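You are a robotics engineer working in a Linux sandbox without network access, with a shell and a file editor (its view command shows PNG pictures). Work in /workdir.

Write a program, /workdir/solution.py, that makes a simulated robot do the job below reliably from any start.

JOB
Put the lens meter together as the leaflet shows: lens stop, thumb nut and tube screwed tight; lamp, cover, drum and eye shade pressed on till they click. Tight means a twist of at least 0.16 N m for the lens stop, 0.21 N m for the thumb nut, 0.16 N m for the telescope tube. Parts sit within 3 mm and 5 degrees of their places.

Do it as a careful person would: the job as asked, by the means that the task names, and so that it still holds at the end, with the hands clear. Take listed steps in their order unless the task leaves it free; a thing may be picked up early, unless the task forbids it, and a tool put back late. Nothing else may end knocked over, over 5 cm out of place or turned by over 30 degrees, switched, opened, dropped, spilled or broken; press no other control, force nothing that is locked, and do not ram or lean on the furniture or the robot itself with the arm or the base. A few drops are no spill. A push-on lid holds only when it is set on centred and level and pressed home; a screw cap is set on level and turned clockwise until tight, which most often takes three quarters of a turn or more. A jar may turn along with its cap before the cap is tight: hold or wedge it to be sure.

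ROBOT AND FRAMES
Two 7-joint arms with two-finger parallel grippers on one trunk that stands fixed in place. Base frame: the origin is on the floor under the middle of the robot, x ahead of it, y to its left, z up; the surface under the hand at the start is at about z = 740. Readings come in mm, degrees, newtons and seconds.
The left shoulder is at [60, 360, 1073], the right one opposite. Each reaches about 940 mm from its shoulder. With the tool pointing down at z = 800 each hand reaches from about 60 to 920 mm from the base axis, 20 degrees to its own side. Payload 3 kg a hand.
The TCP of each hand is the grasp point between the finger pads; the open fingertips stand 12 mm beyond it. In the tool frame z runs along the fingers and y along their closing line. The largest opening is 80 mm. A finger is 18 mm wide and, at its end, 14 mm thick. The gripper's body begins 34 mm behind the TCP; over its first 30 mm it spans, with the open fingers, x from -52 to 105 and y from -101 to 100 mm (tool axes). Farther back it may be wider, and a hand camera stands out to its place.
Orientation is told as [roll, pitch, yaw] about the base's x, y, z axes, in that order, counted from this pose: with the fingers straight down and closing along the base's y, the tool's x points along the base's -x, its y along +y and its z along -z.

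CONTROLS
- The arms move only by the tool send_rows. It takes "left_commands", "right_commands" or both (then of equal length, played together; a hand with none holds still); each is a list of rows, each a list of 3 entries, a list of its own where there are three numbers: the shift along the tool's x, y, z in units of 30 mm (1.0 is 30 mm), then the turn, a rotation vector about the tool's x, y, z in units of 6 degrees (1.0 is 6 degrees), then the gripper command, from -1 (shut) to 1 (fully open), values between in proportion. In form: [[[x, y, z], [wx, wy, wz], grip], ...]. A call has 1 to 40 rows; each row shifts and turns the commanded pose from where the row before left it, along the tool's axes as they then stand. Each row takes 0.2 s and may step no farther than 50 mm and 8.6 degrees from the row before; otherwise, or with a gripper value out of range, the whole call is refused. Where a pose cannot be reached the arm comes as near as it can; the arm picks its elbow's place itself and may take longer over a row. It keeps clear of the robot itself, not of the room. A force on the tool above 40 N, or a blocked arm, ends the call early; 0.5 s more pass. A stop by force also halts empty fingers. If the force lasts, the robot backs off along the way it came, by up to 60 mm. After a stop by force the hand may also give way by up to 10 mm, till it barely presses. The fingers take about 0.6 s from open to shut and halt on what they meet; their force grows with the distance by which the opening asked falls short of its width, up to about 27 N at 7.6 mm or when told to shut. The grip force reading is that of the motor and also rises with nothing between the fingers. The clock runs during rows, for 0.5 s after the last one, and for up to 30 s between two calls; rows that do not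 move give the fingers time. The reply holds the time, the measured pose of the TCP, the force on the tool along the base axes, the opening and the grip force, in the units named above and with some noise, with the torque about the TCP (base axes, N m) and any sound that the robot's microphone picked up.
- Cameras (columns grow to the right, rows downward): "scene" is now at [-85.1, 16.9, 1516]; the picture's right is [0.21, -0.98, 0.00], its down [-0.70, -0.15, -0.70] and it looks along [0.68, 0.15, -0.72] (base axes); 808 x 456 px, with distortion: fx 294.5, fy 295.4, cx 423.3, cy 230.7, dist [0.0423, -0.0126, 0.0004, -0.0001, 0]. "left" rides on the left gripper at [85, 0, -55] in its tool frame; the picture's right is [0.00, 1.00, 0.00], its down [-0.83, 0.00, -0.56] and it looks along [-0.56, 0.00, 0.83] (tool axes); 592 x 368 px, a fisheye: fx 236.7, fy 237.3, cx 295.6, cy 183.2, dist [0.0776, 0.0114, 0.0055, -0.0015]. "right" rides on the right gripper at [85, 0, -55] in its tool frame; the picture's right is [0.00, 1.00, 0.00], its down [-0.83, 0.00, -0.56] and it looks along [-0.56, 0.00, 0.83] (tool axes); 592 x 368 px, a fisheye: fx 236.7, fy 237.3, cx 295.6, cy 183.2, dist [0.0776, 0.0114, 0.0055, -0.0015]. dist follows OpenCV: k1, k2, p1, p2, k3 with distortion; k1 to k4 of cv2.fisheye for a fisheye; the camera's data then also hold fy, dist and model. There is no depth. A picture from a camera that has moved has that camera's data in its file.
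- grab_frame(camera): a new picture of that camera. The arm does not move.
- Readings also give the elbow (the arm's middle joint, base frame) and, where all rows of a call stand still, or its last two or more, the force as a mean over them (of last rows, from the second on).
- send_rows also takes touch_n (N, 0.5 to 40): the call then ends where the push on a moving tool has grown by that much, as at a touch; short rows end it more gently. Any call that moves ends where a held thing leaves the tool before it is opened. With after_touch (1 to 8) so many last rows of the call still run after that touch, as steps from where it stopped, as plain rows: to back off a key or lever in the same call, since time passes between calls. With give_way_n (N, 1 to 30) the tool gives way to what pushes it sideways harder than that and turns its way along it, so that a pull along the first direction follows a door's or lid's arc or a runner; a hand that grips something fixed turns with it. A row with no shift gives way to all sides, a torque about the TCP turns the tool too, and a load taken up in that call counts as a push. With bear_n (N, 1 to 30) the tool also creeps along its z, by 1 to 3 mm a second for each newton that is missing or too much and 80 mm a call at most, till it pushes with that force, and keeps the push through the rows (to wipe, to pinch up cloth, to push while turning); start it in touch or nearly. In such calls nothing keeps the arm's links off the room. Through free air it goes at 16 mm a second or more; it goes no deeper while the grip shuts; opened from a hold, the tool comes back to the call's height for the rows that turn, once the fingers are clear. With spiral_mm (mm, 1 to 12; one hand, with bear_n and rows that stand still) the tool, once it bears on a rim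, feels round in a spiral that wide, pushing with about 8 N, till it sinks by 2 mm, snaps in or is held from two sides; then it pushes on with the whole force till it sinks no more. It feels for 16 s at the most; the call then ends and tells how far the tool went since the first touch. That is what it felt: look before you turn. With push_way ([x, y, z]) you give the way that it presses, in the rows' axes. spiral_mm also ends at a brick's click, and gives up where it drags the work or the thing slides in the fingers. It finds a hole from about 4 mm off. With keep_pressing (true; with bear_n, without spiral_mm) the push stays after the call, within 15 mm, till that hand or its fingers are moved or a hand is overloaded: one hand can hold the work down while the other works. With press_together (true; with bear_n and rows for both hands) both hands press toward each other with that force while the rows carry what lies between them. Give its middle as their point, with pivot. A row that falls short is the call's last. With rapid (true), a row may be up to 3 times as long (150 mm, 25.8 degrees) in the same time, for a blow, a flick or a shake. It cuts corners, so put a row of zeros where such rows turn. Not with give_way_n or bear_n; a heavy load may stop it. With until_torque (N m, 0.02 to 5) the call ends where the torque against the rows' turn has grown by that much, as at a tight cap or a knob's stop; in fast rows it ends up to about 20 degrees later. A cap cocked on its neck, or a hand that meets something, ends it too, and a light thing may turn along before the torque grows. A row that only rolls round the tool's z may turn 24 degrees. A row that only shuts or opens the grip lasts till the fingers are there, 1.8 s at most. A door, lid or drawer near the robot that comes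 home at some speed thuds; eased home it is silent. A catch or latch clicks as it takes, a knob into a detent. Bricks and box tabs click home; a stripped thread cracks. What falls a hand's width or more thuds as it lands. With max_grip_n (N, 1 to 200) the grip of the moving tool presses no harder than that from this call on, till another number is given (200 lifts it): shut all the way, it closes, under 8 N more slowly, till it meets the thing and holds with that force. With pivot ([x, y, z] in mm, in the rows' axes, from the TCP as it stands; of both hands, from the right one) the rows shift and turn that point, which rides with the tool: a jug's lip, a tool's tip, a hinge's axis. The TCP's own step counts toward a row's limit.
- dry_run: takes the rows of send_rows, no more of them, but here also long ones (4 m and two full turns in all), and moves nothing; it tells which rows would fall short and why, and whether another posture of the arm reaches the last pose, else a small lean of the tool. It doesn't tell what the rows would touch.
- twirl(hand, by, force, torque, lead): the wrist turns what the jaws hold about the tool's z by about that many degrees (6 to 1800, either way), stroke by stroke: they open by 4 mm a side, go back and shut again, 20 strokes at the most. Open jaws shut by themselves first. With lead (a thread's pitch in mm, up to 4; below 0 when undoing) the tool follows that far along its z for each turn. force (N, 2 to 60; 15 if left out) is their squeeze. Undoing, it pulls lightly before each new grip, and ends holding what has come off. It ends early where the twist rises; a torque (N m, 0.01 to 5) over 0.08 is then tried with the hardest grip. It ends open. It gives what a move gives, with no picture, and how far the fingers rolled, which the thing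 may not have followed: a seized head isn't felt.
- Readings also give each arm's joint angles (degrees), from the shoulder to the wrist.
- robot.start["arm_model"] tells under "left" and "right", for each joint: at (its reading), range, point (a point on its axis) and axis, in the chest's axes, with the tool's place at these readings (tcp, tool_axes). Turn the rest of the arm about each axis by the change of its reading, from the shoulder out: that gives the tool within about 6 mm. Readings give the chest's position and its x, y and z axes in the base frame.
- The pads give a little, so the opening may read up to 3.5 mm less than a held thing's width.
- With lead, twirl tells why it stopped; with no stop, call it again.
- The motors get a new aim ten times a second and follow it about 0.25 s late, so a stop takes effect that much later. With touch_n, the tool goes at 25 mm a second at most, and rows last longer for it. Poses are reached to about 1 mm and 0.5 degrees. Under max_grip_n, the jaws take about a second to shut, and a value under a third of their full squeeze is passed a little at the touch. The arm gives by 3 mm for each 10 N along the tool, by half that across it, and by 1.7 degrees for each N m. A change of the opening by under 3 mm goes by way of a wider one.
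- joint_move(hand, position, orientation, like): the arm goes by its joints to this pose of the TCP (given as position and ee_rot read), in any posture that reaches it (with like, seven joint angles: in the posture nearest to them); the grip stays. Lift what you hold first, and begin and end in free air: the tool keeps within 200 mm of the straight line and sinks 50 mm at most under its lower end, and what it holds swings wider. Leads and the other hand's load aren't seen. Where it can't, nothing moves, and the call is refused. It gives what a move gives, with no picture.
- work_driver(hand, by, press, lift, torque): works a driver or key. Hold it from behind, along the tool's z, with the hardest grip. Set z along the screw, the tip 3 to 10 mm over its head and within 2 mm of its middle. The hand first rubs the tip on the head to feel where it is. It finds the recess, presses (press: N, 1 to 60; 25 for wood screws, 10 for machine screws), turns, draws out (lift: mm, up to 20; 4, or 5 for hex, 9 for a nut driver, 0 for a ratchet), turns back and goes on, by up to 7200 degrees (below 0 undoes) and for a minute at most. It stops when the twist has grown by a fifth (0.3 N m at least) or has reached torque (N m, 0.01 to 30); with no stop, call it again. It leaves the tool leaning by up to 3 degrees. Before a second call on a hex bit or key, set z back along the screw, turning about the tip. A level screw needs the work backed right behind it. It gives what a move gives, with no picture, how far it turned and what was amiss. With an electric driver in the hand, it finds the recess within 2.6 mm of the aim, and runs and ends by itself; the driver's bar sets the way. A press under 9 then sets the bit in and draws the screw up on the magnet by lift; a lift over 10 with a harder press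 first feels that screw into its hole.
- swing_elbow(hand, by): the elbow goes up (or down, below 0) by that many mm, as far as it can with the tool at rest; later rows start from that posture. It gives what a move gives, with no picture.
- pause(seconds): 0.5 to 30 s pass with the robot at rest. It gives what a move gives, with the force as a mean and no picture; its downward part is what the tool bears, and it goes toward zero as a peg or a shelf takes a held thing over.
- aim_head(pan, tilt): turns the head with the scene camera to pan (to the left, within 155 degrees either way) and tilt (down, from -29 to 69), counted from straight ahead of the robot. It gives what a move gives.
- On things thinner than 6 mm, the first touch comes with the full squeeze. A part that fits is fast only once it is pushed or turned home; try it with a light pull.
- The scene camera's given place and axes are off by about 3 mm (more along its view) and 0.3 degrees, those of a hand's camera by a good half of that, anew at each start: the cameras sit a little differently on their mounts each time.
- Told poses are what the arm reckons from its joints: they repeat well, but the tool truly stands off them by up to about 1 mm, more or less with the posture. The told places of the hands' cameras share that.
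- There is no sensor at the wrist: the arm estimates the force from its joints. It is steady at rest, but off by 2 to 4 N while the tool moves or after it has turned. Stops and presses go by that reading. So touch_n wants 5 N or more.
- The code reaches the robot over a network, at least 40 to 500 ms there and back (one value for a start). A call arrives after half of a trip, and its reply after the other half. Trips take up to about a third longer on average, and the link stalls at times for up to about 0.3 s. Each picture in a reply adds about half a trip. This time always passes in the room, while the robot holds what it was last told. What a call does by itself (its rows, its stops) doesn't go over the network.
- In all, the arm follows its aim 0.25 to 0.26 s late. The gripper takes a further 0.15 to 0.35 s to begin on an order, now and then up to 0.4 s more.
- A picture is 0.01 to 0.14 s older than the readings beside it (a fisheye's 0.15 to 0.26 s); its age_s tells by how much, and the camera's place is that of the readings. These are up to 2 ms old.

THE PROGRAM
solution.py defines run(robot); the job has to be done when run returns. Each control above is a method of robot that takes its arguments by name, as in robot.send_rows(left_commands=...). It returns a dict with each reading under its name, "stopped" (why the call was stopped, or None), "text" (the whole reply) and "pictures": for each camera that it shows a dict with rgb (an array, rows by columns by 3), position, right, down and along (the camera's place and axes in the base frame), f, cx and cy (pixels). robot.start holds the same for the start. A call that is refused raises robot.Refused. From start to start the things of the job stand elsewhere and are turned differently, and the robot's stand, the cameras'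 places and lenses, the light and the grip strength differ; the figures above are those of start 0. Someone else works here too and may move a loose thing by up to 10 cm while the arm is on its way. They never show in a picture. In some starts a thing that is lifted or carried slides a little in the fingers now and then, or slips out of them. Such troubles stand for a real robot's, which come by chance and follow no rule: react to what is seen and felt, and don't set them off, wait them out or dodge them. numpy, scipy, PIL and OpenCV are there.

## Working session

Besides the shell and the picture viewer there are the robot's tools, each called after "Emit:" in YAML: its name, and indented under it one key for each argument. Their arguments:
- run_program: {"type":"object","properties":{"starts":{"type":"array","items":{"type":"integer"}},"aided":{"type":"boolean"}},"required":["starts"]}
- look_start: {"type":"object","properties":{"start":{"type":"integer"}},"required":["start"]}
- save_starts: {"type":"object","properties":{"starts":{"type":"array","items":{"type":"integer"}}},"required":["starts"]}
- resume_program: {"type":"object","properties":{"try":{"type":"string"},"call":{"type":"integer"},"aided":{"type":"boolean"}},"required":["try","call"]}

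Start 0 reads:
clock: 0.0
left_position: [457.4, 275.0, 1052.4]
left_ee_rot: [0.0, 0.0, 0.0]
left_wrist_force: [0.0, 0.0, 0.0]
left_wrist_torque: [0.0, 0.0, 0.0]
left_gripper_width: 80.0
left_grip_force: 0.1
left_joint angles: [5.1, -23.6, 6.7, 145.9, 3.2, 57.6, 9.5]
left_elbow: [8.0, 354.9, 1394.9]
right_position: [667.5, -141.9, 1100.8]
right_ee_rot: [0.0, 0.0, 0.0]
right_wrist_force: [0.0, 0.0, 0.0]
right_wrist_torque: [0.0, 0.0, 0.0]
right_gripper_width: 80.0
right_grip_force: 0.0
right_joint angles: [14.8, 16.3, 5.7, 92.5, -1.7, 71.3, 20.8]
right_elbow: [220.0, -309.1, 1353.1]
chest position: [0.2, 0.0, 1073.0]
chest axes: [[1.0, 0.0, 0.0], [0.0, 1.0, 0.0], [0.0, 0.0, 1.0]]
head pan, tilt: [12.1, 45.8]
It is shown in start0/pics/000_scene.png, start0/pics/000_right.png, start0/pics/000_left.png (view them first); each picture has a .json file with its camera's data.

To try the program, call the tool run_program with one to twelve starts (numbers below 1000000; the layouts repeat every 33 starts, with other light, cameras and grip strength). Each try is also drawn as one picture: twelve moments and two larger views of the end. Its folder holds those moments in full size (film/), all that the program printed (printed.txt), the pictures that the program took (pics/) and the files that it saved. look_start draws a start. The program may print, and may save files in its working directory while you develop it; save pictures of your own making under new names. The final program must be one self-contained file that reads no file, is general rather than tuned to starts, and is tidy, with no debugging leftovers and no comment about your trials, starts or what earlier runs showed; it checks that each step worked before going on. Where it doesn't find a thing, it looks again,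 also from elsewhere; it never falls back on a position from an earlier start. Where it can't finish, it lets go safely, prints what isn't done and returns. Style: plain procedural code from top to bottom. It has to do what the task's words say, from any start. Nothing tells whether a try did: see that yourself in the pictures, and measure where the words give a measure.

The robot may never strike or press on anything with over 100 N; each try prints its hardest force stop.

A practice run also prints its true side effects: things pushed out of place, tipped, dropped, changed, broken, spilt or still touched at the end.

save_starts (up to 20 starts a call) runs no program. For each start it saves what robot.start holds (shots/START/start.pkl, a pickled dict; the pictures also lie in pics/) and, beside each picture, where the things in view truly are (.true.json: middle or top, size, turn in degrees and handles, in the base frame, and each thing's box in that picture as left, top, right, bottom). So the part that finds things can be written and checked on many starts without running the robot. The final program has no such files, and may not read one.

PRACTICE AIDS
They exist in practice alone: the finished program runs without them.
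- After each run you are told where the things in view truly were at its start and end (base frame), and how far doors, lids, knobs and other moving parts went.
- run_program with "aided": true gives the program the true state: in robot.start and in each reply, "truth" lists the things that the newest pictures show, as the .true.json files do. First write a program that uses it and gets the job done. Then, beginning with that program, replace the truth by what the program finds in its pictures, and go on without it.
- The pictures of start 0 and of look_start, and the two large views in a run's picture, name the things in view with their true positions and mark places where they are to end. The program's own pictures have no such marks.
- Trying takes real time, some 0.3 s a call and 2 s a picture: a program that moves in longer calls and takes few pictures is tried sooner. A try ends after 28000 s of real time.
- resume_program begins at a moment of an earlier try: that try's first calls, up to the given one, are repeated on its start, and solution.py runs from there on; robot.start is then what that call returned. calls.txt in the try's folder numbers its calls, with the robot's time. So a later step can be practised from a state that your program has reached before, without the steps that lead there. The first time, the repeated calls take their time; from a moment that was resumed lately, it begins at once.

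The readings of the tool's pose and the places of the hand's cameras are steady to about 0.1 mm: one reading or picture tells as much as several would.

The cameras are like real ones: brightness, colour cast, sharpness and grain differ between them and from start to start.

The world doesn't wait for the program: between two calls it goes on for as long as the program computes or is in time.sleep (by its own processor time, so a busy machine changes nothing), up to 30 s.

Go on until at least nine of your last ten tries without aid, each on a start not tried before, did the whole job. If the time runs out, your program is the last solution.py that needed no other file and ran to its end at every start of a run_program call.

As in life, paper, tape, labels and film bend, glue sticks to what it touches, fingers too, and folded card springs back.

```bash
cd /workdir; ls -laR . | head -50; cat start0/pics/*.json; nproc; free -g
```

```text
.:
total 16
drwxr-xr-x  4 agent agent 4096 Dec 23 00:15 .
drwxr-xr-x 22 root  root  4096 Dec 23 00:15 ..
drwxr-xr-x  2 agent agent 4096 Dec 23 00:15 pics
drwxr-xr-x  3 agent agent 4096 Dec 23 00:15 start0

./pics:
total 8
drwxr-xr-x 2 agent agent 4096 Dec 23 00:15 .
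drwxr-xr-x 4 agent agent 4096 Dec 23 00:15 ..

./start0:
total 12
drwxr-xr-x 3 agent agent 4096 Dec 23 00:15 .
drwxr-xr-x 4 agent agent 4096 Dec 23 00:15 ..
drwxr-xr-x 2 agent agent 4096 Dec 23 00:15 pics

./start0/pics:
total 1176
drwxr-xr-x 2 agent agent   4096 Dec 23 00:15 .
drwxr-xr-x 3 agent agent   4096 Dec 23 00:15 ..
-rw-r--r-- 1 agent agent    271 Jan  1  1970 000_left.json
-rw-r--r-- 1 agent agent 331549 Jan  1  1970 000_left.png
-rw-r--r-- 1 agent agent    271 Jan  1  1970 000_right.json
-rw-r--r-- 1 agent agent 304704 Jan  1  1970 000_right.png
-rw-r--r-- 1 agent agent    274 Jan  1  1970 000_scene.json
-rw-r--r-- 1 agent agent 541402 Jan  1  1970 000_scene.png
{"position": [373.6, 274.1, 1107.2], "right": [0.0006, 1.0, -0.0006], "down": [0.8265, -0.0001, 0.5628], "along": [0.5628, -0.0008, -0.8265], "f": 236.7, "cx": 295.6, "cy": 183.2, "fy": 237.3, "dist": [0.0776, 0.0114, 0.0055, -0.0015], "model": "fisheye", "age_s": 0.162}{"position": [581.5, -141.0, 1156.4], "right": [0.0006, 1.0, -0.0011], "down": [0.8266, 0.0001, 0.5627], "along": [0.5627, -0.0012, -0.8266], "f": 236.7, "cx": 295.6, "cy": 183.2, "fy": 237.3, "dist": [0.0776, 0.0114, 0.0055, -0.0015], "model": "fisheye", "age_s": 0.234}{"position": [-85.1, 16.9, 1516.0], "right": [0.2089, -0.9779, 0.0], "down": [-0.7007, -0.1497, -0.6976], "along": [0.6822, 0.1457, -0.7165], "f": 294.5, "cx": 423.3, "cy": 230.7, "fy": 295.4, "dist": [0.0423, -0.0126, 0.0004, -0.0001, 0], "model": "radial", "age_s": 0.018}2
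               total        used        free      shared  buff/cache   available
Mem:               3           0           3           0           0           3
Swap:              0           0           0
```

View /workdir/start0/pics/000_scene.png

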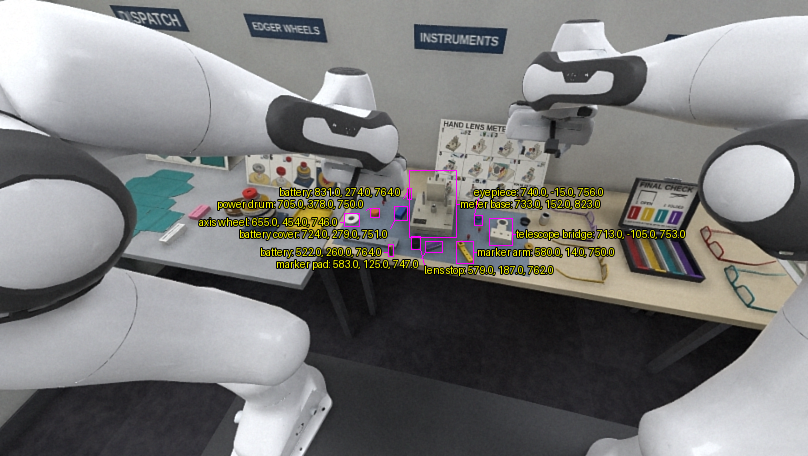

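View /workdir/start0/pics/000_right.png

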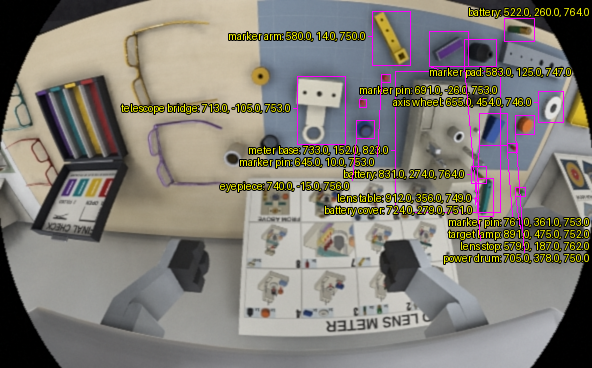

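View /workdir/start0/pics/000_left.png

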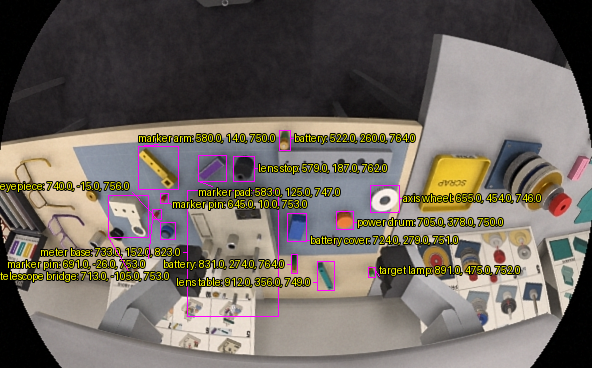

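Emit:
save_starts:
  starts: [0,1,2,3,4,5,6,7,8,9,10,11,12,13,14,15,16,17,18,19]

```text
shots/0: start.pkl, pics/000_scene.true.json, pics/000_right.true.json, pics/000_left.true.json
shots/1: start.pkl, pics/000_scene.true.json, pics/000_right.true.json, pics/000_left.true.json
shots/2: start.pkl, pics/000_scene.true.json, pics/000_right.true.json, pics/000_left.true.json
shots/3: start.pkl, pics/000_scene.true.json, pics/000_right.true.json, pics/000_left.true.json
shots/4: start.pkl, pics/000_scene.true.json, pics/000_right.true.json, pics/000_left.true.json
shots/5: start.pkl, pics/000_scene.true.json, pics/000_right.true.json, pics/000_left.true.json
shots/6: start.pkl, pics/000_scene.true.json, pics/000_right.true.json, pics/000_left.true.json
shots/7: start.pkl, pics/000_scene.true.json, pics/000_right.true.json, pics/000_left.true.json
shots/8: start.pkl, pics/000_scene.true.json, pics/000_right.true.json, pics/000_left.true.json
shots/9: start.pkl, pics/000_scene.true.json, pics/000_right.true.json, pics/000_left.true.json
shots/10: start.pkl, pics/000_scene.true.json, pics/000_right.true.json, pics/000_left.true.json
shots/11: start.pkl, pics/000_scene.true.json, pics/000_right.true.json, pics/000_left.true.json
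shots/12: start.pkl, pics/000_scene.true.json, pics/000_right.true.json, pics/000_left.true.json
shots/13: start.pkl, pics/000_scene.true.json, pics/000_right.true.json, pics/000_left.true.json
shots/14: start.pkl, pics/000_scene.true.json, pics/000_right.true.json, pics/000_left.true.json
shots/15: start.pkl, pics/000_scene.true.json, pics/000_right.true.json, pics/000_left.true.json
shots/16: start.pkl, pics/000_scene.true.json, pics/000_right.true.json, pics/000_left.true.json
shots/17: start.pkl, pics/000_scene.true.json, pics/000_right.true.json, pics/000_left.true.json
shots/18: start.pkl, pics/000_scene.true.json, pics/000_right.true.json, pics/000_left.true.json
shots/19: start.pkl, pics/000_scene.true.json, pics/000_right.true.json, pics/000_left.true.json
```

```bash
cd /workdir; ls -R shots/0; cat shots/0/pics/000_left.true.json; echo; cat shots/0/pics/000_scene.true.json; python3 -c "
import pickle
d=pickle.load(open('shots/0/start.pkl','rb'))
for k,v in d.items():
    if k!='pictures': print(k,':',v)
    else:
        for c,p in v.items(): print(c,{a:(b if a!='rgb' else b.shape) for a,b in p.items()})
"; python3 --version; pip list 2>/dev/null; which gcc g++ clang
```

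```text
shots/0:
pics
start.pkl

shots/0/pics:
000_left.json
000_left.png
000_left.true.json
000_right.json
000_right.png
000_right.true.json
000_scene.json
000_scene.png
000_scene.true.json
{"time_s": 0.0, "things": [{"name": "meter base", "centre": [733.0, 152.0, 823.0], "size": [152.0, 186.0, 167.0], "yaw": -86.0, "tilt": 0, "foot_top_z": [740.0, 907.0], "box": [187, 190, 278, 316]}, {"name": "battery", "centre": [831.0, 274.0, 764.0], "size": [14.0, 14.0, 49.0], "yaw": 104.0, "tilt": 0, "foot_top_z": [740.0, 789.0], "box": [291, 254, 297, 273]}, {"name": "battery", "centre": [522.0, 260.0, 764.0], "size": [14.0, 14.0, 49.0], "yaw": 116.0, "tilt": 0, "foot_top_z": [740.0, 789.0], "box": [279, 130, 290, 150]}, {"name": "axis wheel", "centre": [655.0, 454.0, 746.0], "size": [56.0, 53.0, 12.0], "yaw": 101.0, "tilt": 0, "foot_top_z": [740.0, 752.0], "box": [370, 185, 399, 212]}, {"name": "marker pad", "centre": [583.0, 125.0, 747.0], "size": [18.0, 56.0, 15.0], "yaw": -143.0, "tilt": 0, "foot_top_z": [740.0, 755.0], "box": [198, 155, 226, 181]}, {"name": "lens table", "centre": [912.0, 356.0, 749.0], "size": [112.0, 14.0, 18.0], "yaw": 20.0, "tilt": 0, "foot_top_z": [740.0, 758.0], "box": [317, 261, 334, 290]}, {"name": "marker arm", "centre": [580.0, 14.0, 750.0], "size": [20.0, 86.0, 20.0], "yaw": -55.0, "tilt": 0, "foot_top_z": [740.0, 760.0], "box": [138, 146, 178, 189]}, {"name": "marker pin", "centre": [691.0, -26.0, 753.0], "size": [10.0, 10.0, 26.0], "yaw": 165.0, "tilt": 0, "foot_top_z": [740.0, 766.0], "box": [152, 209, 161, 219]}, {"name": "marker pin", "centre": [645.0, 10.0, 753.0], "size": [10.0, 10.0, 26.0], "yaw": 149.0, "tilt": 0, "foot_top_z": [740.0, 766.0], "box": [160, 193, 168, 203]}, {"name": "marker pin", "centre": [761.0, 361.0, 753.0], "size": [10.0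, 10.0, 26.0], "yaw": 177.0, "tilt": 0, "foot_top_z": [740.0, 766.0]}, {"name": "telescope bridge", "centre": [713.0, -105.0, 753.0], "size": [72.0, 119.0, 26.0], "yaw": 86.0, "tilt": 0, "foot_top_z": [740.0, 766.0], "box": [108, 195, 148, 237]}, {"name": "eyepiece", "centre": [740.0, -15.0, 756.0], "size": [30.0, 30.0, 32.0], "yaw": 162.0, "tilt": 0, "foot_top_z": [740.0, 772.0], "box": [160, 222, 175, 239]}, {"name": "battery cover", "centre": [724.0, 279.0, 751.0], "size": [53.0, 29.0, 23.0], "yaw": -11.0, "tilt": 0, "foot_top_z": [740.0, 763.0], "box": [287, 213, 306, 241]}, {"name": "target lamp", "centre": [891.0, 475.0, 752.0], "size": [16.0, 16.0, 25.0], "yaw": 133.0, "tilt": 0, "foot_top_z": [740.0, 765.0], "box": [368, 267, 375, 277]}, {"name": "lens stop", "centre": [579.0, 187.0, 762.0], "size": [33.0, 32.0, 45.0], "yaw": -115.0, "tilt": 0, "foot_top_z": [740.0, 785.0], "box": [233, 156, 254, 181]}, {"name": "power drum", "centre": [705.0, 378.0, 750.0], "size": [34.0, 34.0, 20.0], "yaw": 167.0, "tilt": 0, "foot_top_z": [740.0, 760.0], "box": [336, 211, 353, 229]}]}
{"time_s": 0.0, "things": [{"name": "meter base", "centre": [733.0, 152.0, 823.0], "size": [152.0, 186.0, 167.0], "yaw": -86.0, "tilt": 0, "foot_top_z": [740.0, 907.0], "box": [409, 170, 456, 237]}, {"name": "battery", "centre": [831.0, 274.0, 764.0], "size": [14.0, 14.0, 49.0], "yaw": 104.0, "tilt": 0, "foot_top_z": [740.0, 789.0], "box": [407, 188, 411, 199]}, {"name": "battery", "centre": [522.0, 260.0, 764.0], "size": [14.0, 14.0, 49.0], "yaw": 116.0, "tilt": 0, "foot_top_z": [740.0, 789.0], "box": [388, 244, 393, 256]}, {"name": "axis wheel", "centre": [655.0, 454.0, 746.0], "size": [56.0, 53.0, 12.0], "yaw": 101.0, "tilt": 0, "foot_top_z": [740.0, 752.0], "box": [344, 213, 359, 226]}, {"name":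 "marker pad", "centre": [583.0, 125.0, 747.0], "size": [18.0, 56.0, 15.0], "yaw": -143.0, "tilt": 0, "foot_top_z": [740.0, 755.0], "box": [425, 241, 442, 252]}, {"name": "lens table", "centre": [912.0, 356.0, 749.0], "size": [112.0, 14.0, 18.0], "yaw": 20.0, "tilt": 0, "foot_top_z": [740.0, 758.0]}, {"name": "marker arm", "centre": [580.0, 14.0, 750.0], "size": [20.0, 86.0, 20.0], "yaw": -55.0, "tilt": 0, "foot_top_z": [740.0, 760.0], "box": [456, 241, 473, 263]}, {"name": "marker pin", "centre": [691.0, -26.0, 753.0], "size": [10.0, 10.0, 26.0], "yaw": 165.0, "tilt": 0, "foot_top_z": [740.0, 766.0]}, {"name": "marker pin", "centre": [645.0, 10.0, 753.0], "size": [10.0, 10.0, 26.0], "yaw": 149.0, "tilt": 0, "foot_top_z": [740.0, 766.0]}, {"name": "marker pin", "centre": [761.0, 361.0, 753.0], "size": [10.0, 10.0, 26.0], "yaw": 177.0, "tilt": 0, "foot_top_z": [740.0, 766.0]}, {"name": "telescope bridge", "centre": [713.0, -105.0, 753.0], "size": [72.0, 119.0, 26.0], "yaw": 86.0, "tilt": 0, "foot_top_z": [740.0, 766.0], "box": [489, 218, 512, 245]}, {"name": "eyepiece", "centre": [740.0, -15.0, 756.0], "size": [30.0, 30.0, 32.0], "yaw": 162.0, "tilt": 0, "foot_top_z": [740.0, 772.0], "box": [474, 215, 482, 225]}, {"name": "battery cover", "centre": [724.0, 279.0, 751.0], "size": [53.0, 29.0, 23.0], "yaw": -11.0, "tilt": 0, "foot_top_z": [740.0, 763.0], "box": [394, 206, 407, 220]}, {"name": "target lamp", "centre": [891.0, 475.0, 752.0], "size": [16.0, 16.0, 25.0], "yaw": 133.0, "tilt": 0, "foot_top_z": [740.0, 765.0]}, {"name": "lens stop", "centre": [579.0, 187.0, 762.0], "size": [33.0, 32.0, 45.0], "yaw": -115.0, "tilt": 0, "foot_top_z": [740.0, 785.0], "box": [411, 236, 420, 249]}, {"name": "power drum", "centre": [705.0, 378.0, 750.0], "size": [34.0, 34.0, 20.0], "yaw":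 167.0, "tilt": 0, "foot_top_z": [740.0, 760.0], "box": [370, 208, 379, 217]}]}stopped : None
text : clock: 0.0
left_position: [457.4, 275.0, 1052.4]
left_ee_rot: [0.0, 0.0, 0.0]
left_wrist_force: [0.0, 0.0, 0.0]
left_wrist_torque: [0.0, 0.0, 0.0]
left_gripper_width: 80.0
left_grip_force: 0.1
left_joint angles: [5.1, -23.6, 6.7, 145.9, 3.2, 57.6, 9.5]
left_elbow: [8.0, 354.9, 1394.9]
right_position: [667.5, -141.9, 1100.8]
right_ee_rot: [0.0, 0.0, 0.0]
right_wrist_force: [0.0, 0.0, 0.0]
right_wrist_torque: [0.0, 0.0, 0.0]
right_gripper_width: 80.0
right_grip_force: 0.0
right_joint angles: [14.8, 16.3, 5.7, 92.5, -1.7, 71.3, 20.8]
right_elbow: [220.0, -309.1, 1353.1]
chest position: [0.2, 0.0, 1073.0]
chest axes: [[1.0, 0.0, 0.0], [0.0, 1.0, 0.0], [0.0, 0.0, 1.0]]
head pan, tilt: [12.1, 45.8]
clock : 0.0
left_position : [457.4, 275.0, 1052.4]
left_ee_rot : [0.0, 0.0, 0.0]
left_wrist_force : [0.0, 0.0, 0.0]
left_wrist_torque : [0.0, 0.0, 0.0]
left_gripper_width : 80.0
left_grip_force : 0.1
left_joint angles : [5.1, -23.6, 6.7, 145.9, 3.2, 57.6, 9.5]
left_elbow : [8.0, 354.9, 1394.9]
right_position : [667.5, -141.9, 1100.8]
right_ee_rot : [0.0, 0.0, 0.0]
right_wrist_force : [0.0, 0.0, 0.0]
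right_wrist_torque : [0.0, 0.0, 0.0]
right_gripper_width : 80.0
right_grip_force : 0.0
right_joint angles : [14.8, 16.3, 5.7, 92.5, -1.7, 71.3, 20.8]
right_elbow : [220.0, -309.1, 1353.1]
chest position : [0.2, 0.0, 1073.0]
chest axes : [[1.0, 0.0, 0.0], [0.0, 1.0, 0.0], [0.0, 0.0, 1.0]]
head pan, tilt : [12.1, 45.8]
scene {'position': array([ -85.1,   16.9, 1516. ]), 'right': array([ 0.2089, -0.9779,  0.    ]), 'down': array([-0.7007, -0.1497, -0.6976]), 'along': array([ 0.6822,  0.1457, -0.7165]), 'f': 294.5, 'cx': 423.3, 'cy': 230.7, 'fy': 295.4, 'dist': array([ 0.0423, -0.0126,  0.0004, -0.0001,  0.    ]), 'model': 'radial', 'age_s': 0.018, 'rgb': (456, 808, 3)}
right {'position': array([ 581.5, -141. , 1156.4]), 'right': array([ 6.0e-04,  1.0e+00, -1.1e-03]), 'down': array([8.266e-01, 1.000e-04, 5.627e-01]), 'along': array([ 0.5627, -0.0012, -0.8266]), 'f': 236.7, 'cx': 295.6, 'cy': 183.2, 'fy': 237.3, 'dist': array([ 0.0776,  0.0114,  0.0055, -0.0015]), 'model': 'fisheye', 'age_s': 0.234, 'rgb': (368, 592, 3)}
left {'position': array([ 373.6,  274.1, 1107.2]), 'right': array([ 6.e-04,  1.e+00, -6.e-04]), 'down': array([ 8.265e-01, -1.000e-04,  5.628e-01]), 'along': array([ 5.628e-01, -8.000e-04, -8.265e-01]), 'f': 236.7, 'cx': 295.6, 'cy': 183.2, 'fy': 237.3, 'dist': array([ 0.0776,  0.0114,  0.0055, -0.0015]), 'model': 'fisheye', 'age_s': 0.162, 'rgb': (368, 592, 3)}
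arm_model : {'left': {'at': [5.06, -23.62, 6.71, 145.86, 3.16, 57.63, 9.53], 'range': [[-164.0, 164.0], [-99.0, 99.0], [-164.0, 164.0], [6.0, 174.0], [-164.0, 164.0], [-33.0, 179.0], [-209.0, 119.0]], 'point': [[60.0, 360.0, 0.0], [60.0, 360.0, 0.0], [-66.1, 371.2, 289.5], [7.8, 354.9, 322.4], [370.5, 289.5, 186.5], [370.5, 289.5, 186.5], [457.3, 275.0, 79.5]], 'axis': [[0.0, 0.0, -1.0], [0.0881, 0.9961, 0.0], [0.3991, -0.0353, -0.9162], [0.1942, 0.9798, 0.0468], [-0.8332, 0.1396, 0.535], [0.1653, 0.9862, 0.0002], [-0.0004, -0.0001, 1.0]], 'slides': [False, False, False, False, False, False, False], 'tcp': [457.3, 275.0, -20.5], 'tool_axes': [[-1.0, -0.0003, -0.0004], [-0.0003, 1.0, 0.0001], [0.0004, 0.0001, -1.0]]}, 'right': {'at': [14.84, 16.29, 5.65, 92.53, -1.71, 71.26, 20.8], 'range': [[-164.0, 164.0], [-99.0, 99.0], [-164.0, 164.0], [6.0, 174.0], [-164.0, 164.0], [-33.0, 179.0], [-209.0, 119.0]], 'point': [[60.0, -360.0, 0.0], [60.0, -360.0, 0.0], [145.7, -337.3, 303.3], [219.8, -309.3, 280.3], [585.3, -172.9, 235.1], [585.3, -172.9, 235.1], [667.6, -141.7, 128.1]], 'axis': [[0.0, 0.0, 1.0], [-0.2562, 0.9666, 0.0], [0.2711, 0.0718, 0.9599], [-0.3463, 0.9377, 0.0276], [0.8853, 0.3364, -0.3211], [-0.3554, 0.9347, -0.0006], [0.0003, -0.0005, -1.0]], 'slides': [False, False, False, False, False, False, False], 'tcp': [667.6, -141.7, 28.1], 'tool_axes': [[-1.0, -0.0004, -0.0003], [-0.0004, 1.0, -0.0005], [0.0003, -0.0005, -1.0]]}}
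Python 3.13.15which: no gcc in (/usr/local/sbin:/usr/local/bin:/usr/sbin:/usr/bin:/sbin:/bin)
which: no g++ in (/usr/local/sbin:/usr/local/bin:/usr/sbin:/usr/bin:/sbin:/bin)
which: no clang in (/usr/local/sbin:/usr/local/bin:/usr/sbin:/usr/bin:/sbin:/bin)
```

Emit:
save_starts:
  starts: [20,21,22,23,24,25,26,27,28,29,30,31,32]

```text
shots/20: start.pkl, pics/000_scene.true.json, pics/000_right.true.json, pics/000_left.true.json
shots/21: start.pkl, pics/000_scene.true.json, pics/000_right.true.json, pics/000_left.true.json
shots/22: start.pkl, pics/000_scene.true.json, pics/000_right.true.json, pics/000_left.true.json
shots/23: start.pkl, pics/000_scene.true.json, pics/000_right.true.json, pics/000_left.true.json
shots/24: start.pkl, pics/000_scene.true.json, pics/000_right.true.json, pics/000_left.true.json
shots/25: start.pkl, pics/000_scene.true.json, pics/000_right.true.json, pics/000_left.true.json
shots/26: start.pkl, pics/000_scene.true.json, pics/000_right.true.json, pics/000_left.true.json
shots/27: start.pkl, pics/000_scene.true.json, pics/000_right.true.json, pics/000_left.true.json
shots/28: start.pkl, pics/000_scene.true.json, pics/000_right.true.json, pics/000_left.true.json
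shots/29: start.pkl, pics/000_scene.true.json, pics/000_right.true.json, pics/000_left.true.json
shots/30: start.pkl, pics/000_scene.true.json, pics/000_right.true.json, pics/000_left.true.json
shots/31: start.pkl, pics/000_scene.true.json, pics/000_right.true.json, pics/000_left.true.json
shots/32: start.pkl, pics/000_scene.true.json, pics/000_right.true.json, pics/000_left.true.json
```

```bash
cd /workdir; python3 -c "
import json,glob
import numpy, scipy, cv2, PIL
print(numpy.__version__, scipy.__version__, cv2.__version__, PIL.__version__)
import pkgutil
print([m.name for m in pkgutil.iter_modules() if 'site-packages' in str(m.module_finder)])
from collections import defaultdict
D=defaultdict(list)
for s in range(33):
    T={}
    for f in glob.glob(f'shots/{s}/pics/*.true.json'):
        for t in json.load(open(f))['things']:
            T[(t['name'],tuple(t['centre']))]=t
    for k,t in T.items(): D[k[0]].append((s,t))
for n,l in D.items():
    print(n,len(l),set(tuple(t['size']) for s,t in l), set(t['tilt'] for s,t in l), set(k for s,t in l for k in t))
    c=numpy.array([t['centre'] for s,t in l]); print('   ',c.min(0),c.max(0))
for s,t in D['meter base']: print(s,t)
"
```

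```text
2.3.5 1.16.1 4.12.0 12.3.0
['OpenGL', 'PIL', 'absl', 'etils', 'fsspec', 'glfw', 'importlib_resources', 'mujoco', 'numpy', 'scipy', 'typing_extensions', 'zipp']
meter base 33 {(152.0, 186.0, 167.0)} {0} {'centre', 'foot_top_z', 'tilt', 'yaw', 'name', 'box', 'size'}
    [ 511. -356.  823.] [788. 233. 823.]
battery 66 {(14.0, 14.0, 49.0)} {0} {'centre', 'foot_top_z', 'tilt', 'yaw', 'name', 'box', 'size'}
    [ 418. -232.  764.] [931. 431. 764.]
axis wheel 33 {(56.0, 53.0, 12.0)} {0} {'centre', 'foot_top_z', 'tilt', 'yaw', 'name', 'box', 'size'}
    [ 353. -486.  746.] [810. 454. 746.]
marker pad 33 {(18.0, 56.0, 15.0)} {0} {'centre', 'foot_top_z', 'tilt', 'yaw', 'name', 'box', 'size'}
    [494. -66. 747.] [887. 497. 747.]
lens table 33 {(112.0, 14.0, 18.0)} {0} {'centre', 'foot_top_z', 'tilt', 'yaw', 'name', 'box', 'size'}
    [ 466. -114.  749.] [912. 458. 749.]
marker arm 33 {(20.0, 86.0, 20.0)} {0} {'centre', 'foot_top_z', 'tilt', 'yaw', 'name', 'box', 'size'}
    [ 464. -442.  750.] [744.  94. 750.]
marker pin 98 {(10.0, 10.0, 26.0)} {0} {'centre', 'foot_top_z', 'tilt', 'yaw', 'name', 'box', 'size'}
    [ 317. -338.  753.] [831. 411. 753.]
telescope bridge 33 {(72.0, 119.0, 26.0)} {0} {'centre', 'foot_top_z', 'tilt', 'yaw', 'name', 'box', 'size'}
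    [ 479. -587.  753.] [713.  94. 753.]
eyepiece 33 {(30.0, 30.0, 32.0)} {0} {'centre', 'foot_top_z', 'tilt', 'yaw', 'name', 'box', 'size'}
    [ 366. -697.  756.] [748.  -5. 756.]
battery cover 33 {(53.0, 29.0, 23.0)} {0} {'centre', 'foot_top_z', 'tilt', 'yaw', 'name', 'box', 'size'}
    [ 439. -564.  751.] [763. 501. 751.]
target lamp 33 {(16.0, 16.0, 25.0)} {0} {'centre', 'foot_top_z', 'tilt', 'yaw', 'name', 'box', 'size'}
    [ 385. -238.  752.] [891. 475. 752.]
lens stop 33 {(33.0, 32.0, 45.0)} {0} {'centre', 'foot_top_z', 'tilt', 'yaw', 'name', 'box', 'size'}
    [ 445. -232.  762.] [854. 393. 762.]
power drum 33 {(34.0, 34.0, 20.0)} {0} {'centre', 'foot_top_z', 'tilt', 'yaw', 'name', 'box', 'size'}
    [ 453. -282.  750.] [885. 378. 750.]
thumb nut 1 {(30.0, 29.0, 15.0)} {0} {'centre', 'foot_top_z', 'tilt', 'yaw', 'name', 'box', 'size'}
    [ 408. -143.  747.] [ 408. -143.  747.]
0 {'name': 'meter base', 'centre': [733.0, 152.0, 823.0], 'size': [152.0, 186.0, 167.0], 'yaw': -86.0, 'tilt': 0, 'foot_top_z': [740.0, 907.0], 'box': [187, 190, 278, 316]}
1 {'name': 'meter base', 'centre': [666.0, -42.0, 823.0], 'size': [152.0, 186.0, 167.0], 'yaw': 7.0, 'tilt': 0, 'foot_top_z': [740.0, 907.0], 'box': [77, 75, 211, 192]}
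2 {'name': 'meter base', 'centre': [684.0, 52.0, 823.0], 'size': [152.0, 186.0, 167.0], 'yaw': -84.0, 'tilt': 0, 'foot_top_z': [740.0, 907.0], 'box': [92, 150, 205, 300]}
3 {'name': 'meter base', 'centre': [689.0, -16.0, 823.0], 'size': [152.0, 186.0, 167.0], 'yaw': -94.0, 'tilt': 0, 'foot_top_z': [740.0, 907.0], 'box': [54, 115, 161, 276]}
4 {'name': 'meter base', 'centre': [664.0, -110.0, 823.0], 'size': [152.0, 186.0, 167.0], 'yaw': -90.0, 'tilt': 0, 'foot_top_z': [740.0, 907.0], 'box': [43, 96, 158, 266]}
5 {'name': 'meter base', 'centre': [635.0, -73.0, 823.0], 'size': [152.0, 186.0, 167.0], 'yaw': -83.0, 'tilt': 0, 'foot_top_z': [740.0, 907.0], 'box': [36, 31, 176, 207]}
6 {'name': 'meter base', 'centre': [616.0, -343.0, 823.0], 'size': [152.0, 186.0, 167.0], 'yaw': 91.0, 'tilt': 0, 'foot_top_z': [740.0, 907.0], 'box': [76, 125, 200, 226]}
7 {'name': 'meter base', 'centre': [603.0, 62.0, 823.0], 'size': [152.0, 186.0, 167.0], 'yaw': -91.0, 'tilt': 0, 'foot_top_z': [740.0, 907.0], 'box': [120, 117, 223, 264]}
8 {'name': 'meter base', 'centre': [659.0, -4.0, 823.0], 'size': [152.0, 186.0, 167.0], 'yaw': -88.0, 'tilt': 0, 'foot_top_z': [740.0, 907.0], 'box': [119, 131, 219, 269]}
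9 {'name': 'meter base', 'centre': [788.0, -18.0, 823.0], 'size': [152.0, 186.0, 167.0], 'yaw': -87.0, 'tilt': 0, 'foot_top_z': [740.0, 907.0], 'box': [140, 166, 240, 266]}
10 {'name': 'meter base', 'centre': [714.0, 90.0, 823.0], 'size': [152.0, 186.0, 167.0], 'yaw': -90.0, 'tilt': 0, 'foot_top_z': [740.0, 907.0], 'box': [157, 177, 243, 278]}
11 {'name': 'meter base', 'centre': [511.0, 233.0, 823.0], 'size': [152.0, 186.0, 167.0], 'yaw': -89.0, 'tilt': 0, 'foot_top_z': [740.0, 907.0], 'box': [121, 85, 235, 240]}
12 {'name': 'meter base', 'centre': [684.0, 32.0, 823.0], 'size': [152.0, 186.0, 167.0], 'yaw': -96.0, 'tilt': 0, 'foot_top_z': [740.0, 907.0], 'box': [139, 156, 233, 257]}
13 {'name': 'meter base', 'centre': [654.0, 55.0, 823.0], 'size': [152.0, 186.0, 167.0], 'yaw': -92.0, 'tilt': 0, 'foot_top_z': [740.0, 907.0], 'box': [85, 62, 210, 231]}
14 {'name': 'meter base', 'centre': [630.0, -166.0, 823.0], 'size': [152.0, 186.0, 167.0], 'yaw': -89.0, 'tilt': 0, 'foot_top_z': [740.0, 907.0], 'box': [52, 35, 178, 182]}
15 {'name': 'meter base', 'centre': [640.0, -113.0, 823.0], 'size': [152.0, 186.0, 167.0], 'yaw': -91.0, 'tilt': 0, 'foot_top_z': [740.0, 907.0], 'box': [70, 38, 198, 194]}
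16 {'name': 'meter base', 'centre': [675.0, -24.0, 823.0], 'size': [152.0, 186.0, 167.0], 'yaw': -84.0, 'tilt': 0, 'foot_top_z': [740.0, 907.0], 'box': [82, 74, 205, 237]}
17 {'name': 'meter base', 'centre': [650.0, 8.0, 823.0], 'size': [152.0, 186.0, 167.0], 'yaw': -93.0, 'tilt': 0, 'foot_top_z': [740.0, 907.0], 'box': [109, 118, 221, 282]}
18 {'name': 'meter base', 'centre': [678.0, -22.0, 823.0], 'size': [152.0, 186.0, 167.0], 'yaw': -87.0, 'tilt': 0, 'foot_top_z': [740.0, 907.0], 'box': [110, 151, 217, 286]}
19 {'name': 'meter base', 'centre': [664.0, -10.0, 823.0], 'size': [152.0, 186.0, 167.0], 'yaw': -90.0, 'tilt': 0, 'foot_top_z': [740.0, 907.0], 'box': [64, 140, 177, 295]}
20 {'name': 'meter base', 'centre': [664.0, 40.0, 823.0], 'size': [152.0, 186.0, 167.0], 'yaw': -90.0, 'tilt': 0, 'foot_top_z': [740.0, 907.0], 'box': [123, 135, 222, 271]}
21 {'name': 'meter base', 'centre': [640.0, -147.0, 823.0], 'size': [152.0, 186.0, 167.0], 'yaw': -90.0, 'tilt': 0, 'foot_top_z': [740.0, 907.0], 'box': [17, 47, 154, 232]}
22 {'name': 'meter base', 'centre': [527.0, -356.0, 823.0], 'size': [152.0, 186.0, 167.0], 'yaw': 96.0, 'tilt': 0, 'foot_top_z': [740.0, 907.0], 'box': [63, 112, 193, 218]}
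23 {'name': 'meter base', 'centre': [604.0, 34.0, 823.0], 'size': [152.0, 186.0, 167.0], 'yaw': -92.0, 'tilt': 0, 'foot_top_z': [740.0, 907.0], 'box': [107, 82, 223, 250]}
24 {'name': 'meter base', 'centre': [664.0, -60.0, 823.0], 'size': [152.0, 186.0, 167.0], 'yaw': -90.0, 'tilt': 0, 'foot_top_z': [740.0, 907.0], 'box': [54, 87, 167, 246]}
25 {'name': 'meter base', 'centre': [714.0, -10.0, 823.0], 'size': [152.0, 186.0, 167.0], 'yaw': -90.0, 'tilt': 0, 'foot_top_z': [740.0, 907.0], 'box': [117, 127, 210, 256]}
26 {'name': 'meter base', 'centre': [646.0, -63.0, 823.0], 'size': [152.0, 186.0, 167.0], 'yaw': -89.0, 'tilt': 0, 'foot_top_z': [740.0, 907.0], 'box': [67, 89, 171, 227]}
27 {'name': 'meter base', 'centre': [614.0, -160.0, 823.0], 'size': [152.0, 186.0, 167.0], 'yaw': -90.0, 'tilt': 0, 'foot_top_z': [740.0, 907.0], 'box': [101, 128, 214, 285]}
28 {'name': 'meter base', 'centre': [628.0, -11.0, 823.0], 'size': [152.0, 186.0, 167.0], 'yaw': -98.0, 'tilt': 0, 'foot_top_z': [740.0, 907.0], 'box': [68, 63, 179, 219]}
29 {'name': 'meter base', 'centre': [632.0, -63.0, 823.0], 'size': [152.0, 186.0, 167.0], 'yaw': -91.0, 'tilt': 0, 'foot_top_z': [740.0, 907.0], 'box': [42, 67, 171, 252]}
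30 {'name': 'meter base', 'centre': [614.0, 40.0, 823.0], 'size': [152.0, 186.0, 167.0], 'yaw': -90.0, 'tilt': 0, 'foot_top_z': [740.0, 907.0], 'box': [63, 65, 180, 215]}
31 {'name': 'meter base', 'centre': [608.0, -67.0, 823.0], 'size': [152.0, 186.0, 167.0], 'yaw': -92.0, 'tilt': 0, 'foot_top_z': [740.0, 907.0], 'box': [61, 15, 206, 192]}
32 {'name': 'meter base', 'centre': [614.0, 12.0, 823.0], 'size': [152.0, 186.0, 167.0], 'yaw': -90.0, 'tilt': 0, 'foot_top_z': [740.0, 907.0], 'box': [34, 32, 178, 216]}
```

Emit:
look_start:
  start: 1

```text
clock: 0.0
left_position: [616.1, 217.1, 1046.3]
left_ee_rot: [0.0, 0.0, 0.0]
left_wrist_force: [0.0, 0.0, 0.0]
left_wrist_torque: [0.0, 0.0, 0.0]
left_gripper_width: 79.9
left_grip_force: 0.1
left_joint angles: [8.6, 5.8, 6.0, 115.0, -0.7, 59.2, 14.9]
left_elbow: [171.0, 335.1, 1378.9]
right_position: [511.7, -211.6, 1086.4]
right_ee_rot: [0.0, 0.0, 0.1]
right_wrist_force: [0.0, 0.0, 0.0]
right_wrist_torque: [0.0, 0.0, 0.0]
right_gripper_width: 79.9
right_grip_force: 0.0
right_joint angles: [10.5, -13.2, 7.3, 130.9, 1.9, 62.2, 16.7]
right_elbow: [66.0, -347.9, 1399.1]
chest position: [-0.2, -0.0, 1072.9]
chest axes: [[1.0, 0.0004, 0.0], [-0.0004, 1.0, 0.0], [0.0, 0.0, 1.0]]
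head pan, tilt: [2.9, 45.6]
pictures: runs/003_start1/pics/000_scene.png, runs/003_start1/pics/000_right.png, runs/003_start1/pics/000_left.png
```

View /workdir/runs/003_start1/pics/000_right.png

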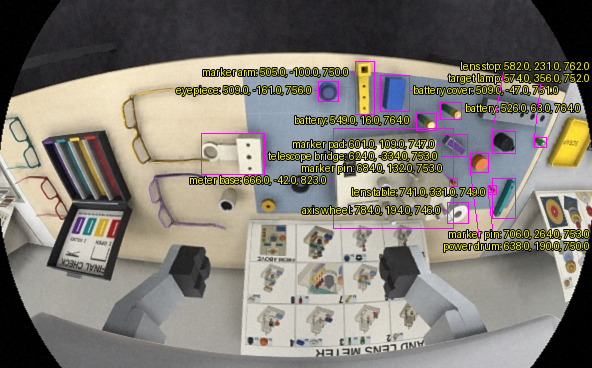

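```bash
cd /workdir; mkdir -p tmp; python3 -c "
import cv2, numpy as np
ims=[cv2.imread(f'shots/{s}/pics/000_scene.png')[90:330,200:660] for s in range(12)]
for i,im in enumerate(ims): cv2.putText(im,str(i),(5,20),0,0.7,(0,255,255),2)
cv2.imwrite('tmp/m.png',np.vstack([np.hstack(ims[i*3:i*3+3]) for i in range(4)]))
"
```

```text
(no output)
```

View /workdir/tmp/m.png

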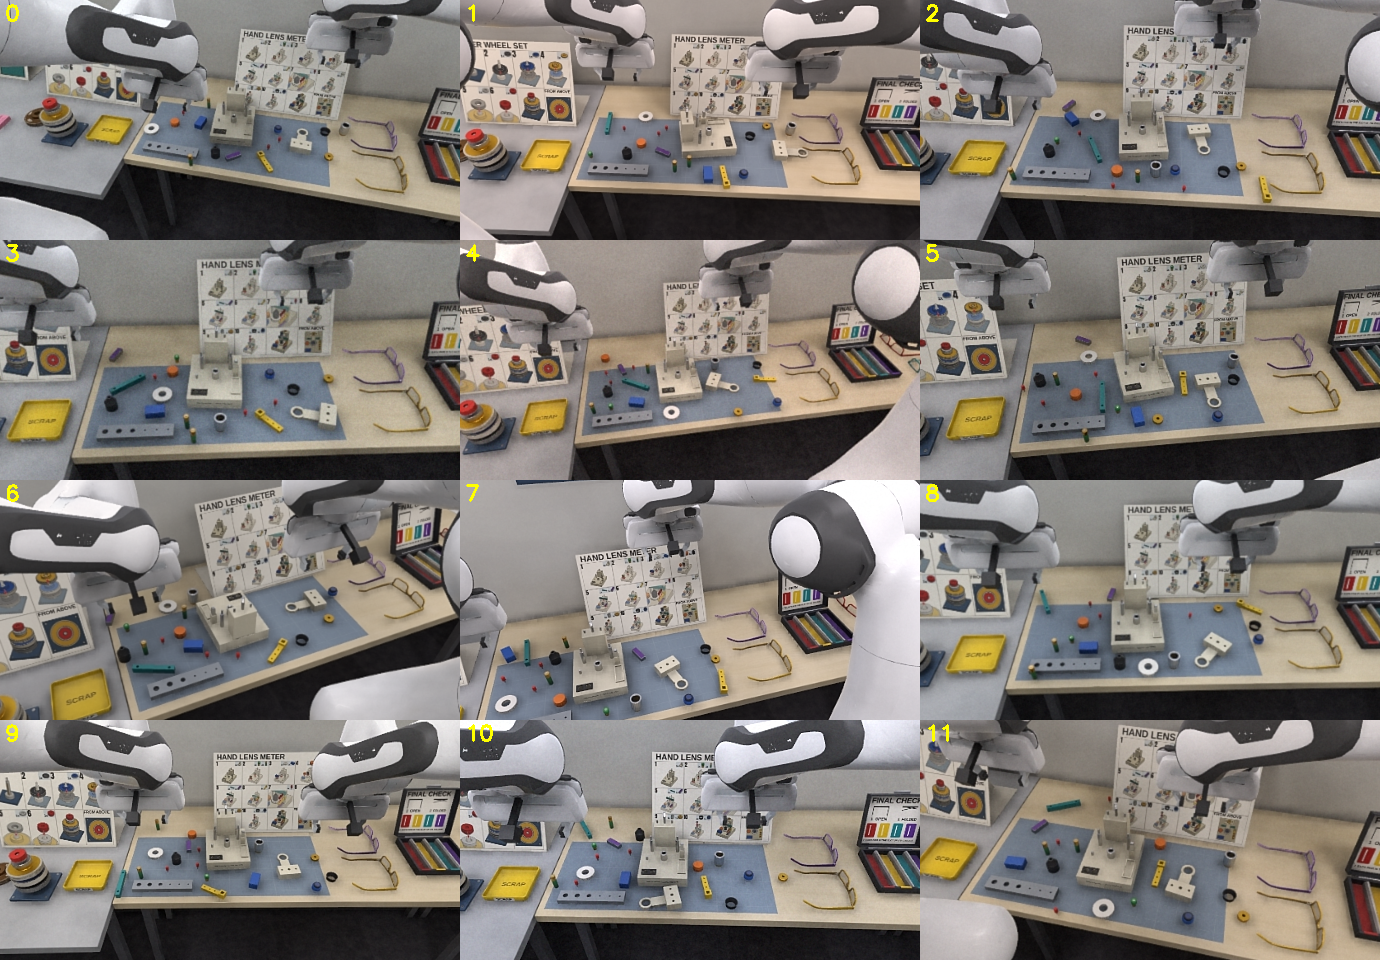

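```bash
cd /workdir; mkdir -p dev; cat > dev/lib0.py <<'EOF'
import numpy as np, cv2, pickle, time, json
from scipy.spatial.transform import Rotation as Rot
DOWN = np.diag([-1.0, 1.0, -1.0])
def rz(a): return Rot.from_euler('z', a, degrees=True).as_matrix()
def ry(a): return Rot.from_euler('y', a, degrees=True).as_matrix()
def rx(a): return Rot.from_euler('x', a, degrees=True).as_matrix()
def R_of(rpy): return Rot.from_euler('xyz', rpy, degrees=True).as_matrix() @ DOWN
def rpy_of(R): return Rot.from_matrix(R @ DOWN.T).as_euler('xyz', degrees=True)
def cam_axes(c): return np.array([c['right'], c['down'], c['along']], float)
def project(c, P):
    P = np.asarray(P, float)
    q = (P - np.asarray(c['position'])) @ cam_axes(c).T
    k = c['dist']
    if c['model'] == 'fisheye':
        r = np.hypot(q[..., 0], q[..., 1]) + 1e-12
        t = np.arctan2(r, q[..., 2]); t2 = t*t
        s = t*(1+t2*(k[0]+t2*(k[1]+t2*(k[2]+t2*k[3]))))/r
        x, y = q[..., 0]*s, q[..., 1]*s
    else:
        a, b = q[..., 0]/q[..., 2], q[..., 1]/q[..., 2]
        r2 = a*a+b*b; s = 1+r2*(k[0]+r2*(k[1]+r2*k[4]))
        x = a*s+2*k[2]*a*b+k[3]*(r2+2*a*a); y = b*s+k[2]*(r2+2*b*b)+2*k[3]*a*b
    return np.stack([x*c['f']+c['cx'], y*c['fy']+c['cy']], -1)
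def rays(c, uv):
    uv = np.asarray(uv, float); k = c['dist']
    x = (uv[..., 0]-c['cx'])/c['f']; y = (uv[..., 1]-c['cy'])/c['fy']
    if c['model'] == 'fisheye':
        d = np.hypot(x, y)+1e-12; t = d.copy()
        for _ in range(12):
            t2 = t*t
            t = t-(t*(1+t2*(k[0]+t2*(k[1]+t2*(k[2]+t2*k[3]))))-d)/(1+t2*(3*k[0]+t2*(5*k[1]+t2*(7*k[2]+t2*9*k[3]))))
        q = np.stack([x/d*np.sin(t), y/d*np.sin(t), np.cos(t)], -1)
    else:
        a, b = x.copy(), y.copy()
        for _ in range(20):
            r2 = a*a+b*b; s = 1+r2*(k[0]+r2*(k[1]+r2*k[4]))
            a, b = (x-2*k[2]*a*b-k[3]*(r2+2*a*a))/s, (y-k[2]*(r2+2*b*b)-2*k[3]*a*b)/s
        q = np.stack([a, b, np.ones_like(a)], -1); q /= np.linalg.norm(q, axis=-1, keepdims=True)
    return q @ cam_axes(c)
def on_plane(c, uv, z):
    d = rays(c, uv); o = np.asarray(c['position'], float)
    return o + d*((z-o[2])/d[..., 2])[..., None]
def triang(obs):
    A = np.zeros((3, 3)); b = np.zeros(3)
    for c, uv in obs:
        d = rays(c, uv); M = np.eye(3)-np.outer(d, d); A += M; b += M@np.asarray(c['position'])
    return np.linalg.solve(A, b)
EOF
python3 -c "
import sys; sys.path.insert(0,'dev')
from lib0 import *
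d=pickle.load(open('shots/0/start.pkl','rb'))['pictures']
print(on_plane(d['right'],[[245,180],[400,183]],740))
print(triang([(d['right'],[239,333]),(d['scene'],[553,127])]))
print(triang([(d['right'],[465,335]),(d['scene'],[440,119])]))
print(on_plane(d['scene'],[[537,205],[438,195]],740))
"; python3 -c "
import cv2
im=cv2.imread('/workdir/shots/0/pics/000_right.png'); cv2.imwrite('/workdir/tmp/a.png',cv2.resize(im,None,fx=2.5,fy=2.5,interpolation=cv2.INTER_CUBIC))"
```

```text
[[ 856.73575311 -249.59360225  740.        ]
 [ 864.38581813   91.8952279   740.        ]]
[1035.03139691 -241.15700789  991.19641964]
[ 995.74543392  176.96622178 1021.10335014]
[[ 888.25224256 -239.29128533  740.        ]
 [ 868.89045146  158.04637739  740.        ]]
```

View /workdir/tmp/a.png

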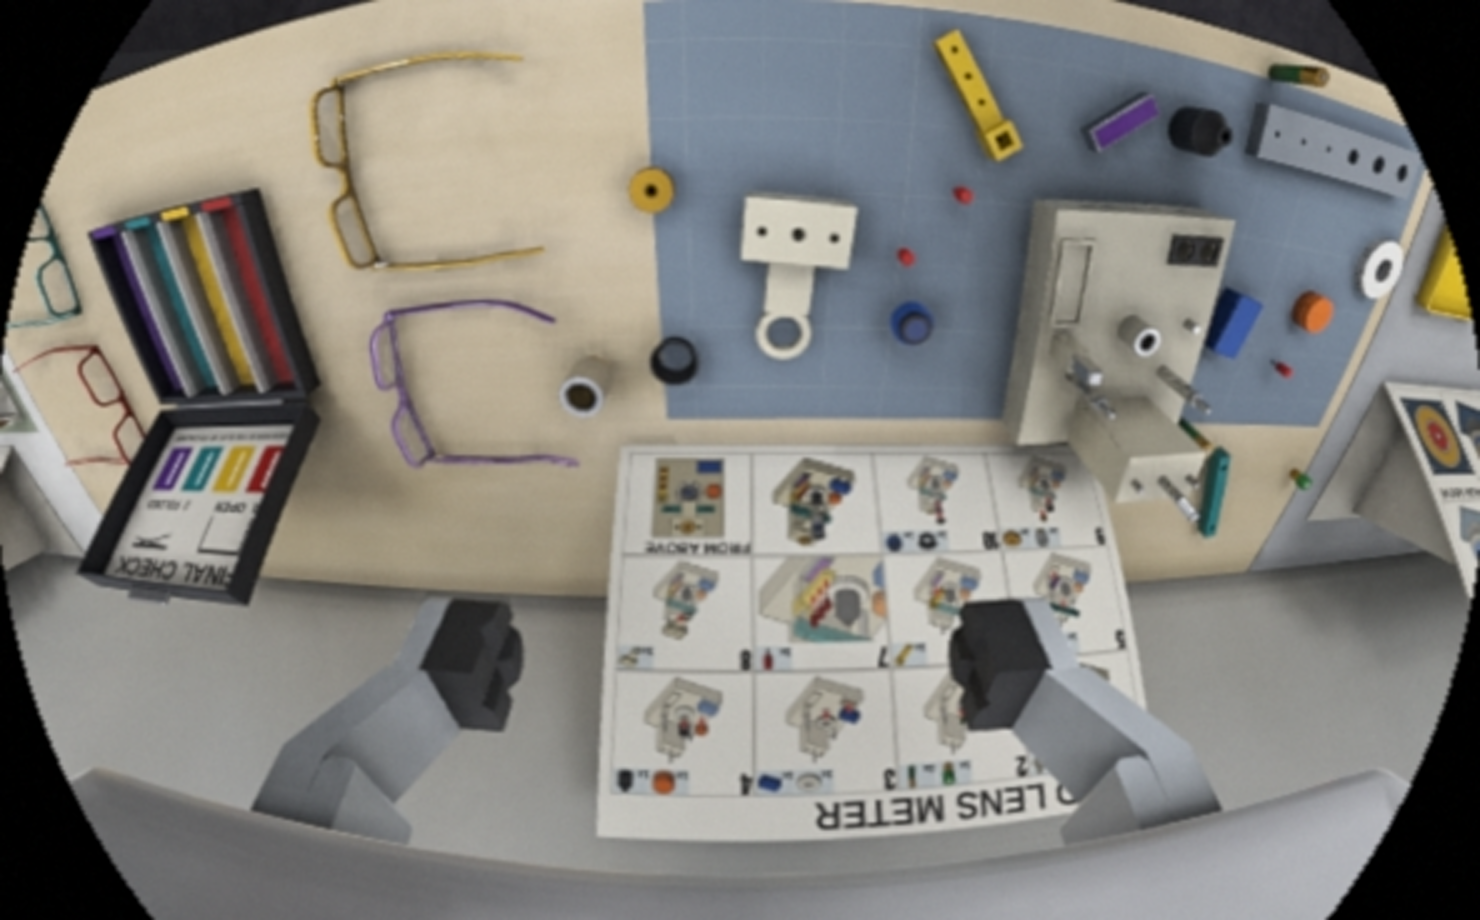

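```bash
cd /workdir; python3 -c "
import cv2,numpy as np
a=cv2.imread('shots/7/pics/000_right.png'); b=cv2.imread('shots/7/pics/000_scene.png')[100:350,150:742]
cv2.imwrite('/workdir/tmp/a.png',cv2.resize(np.vstack([a,b]),None,fx=2,fy=2,interpolation=cv2.INTER_CUBIC))"
```

```text
(no output)
```

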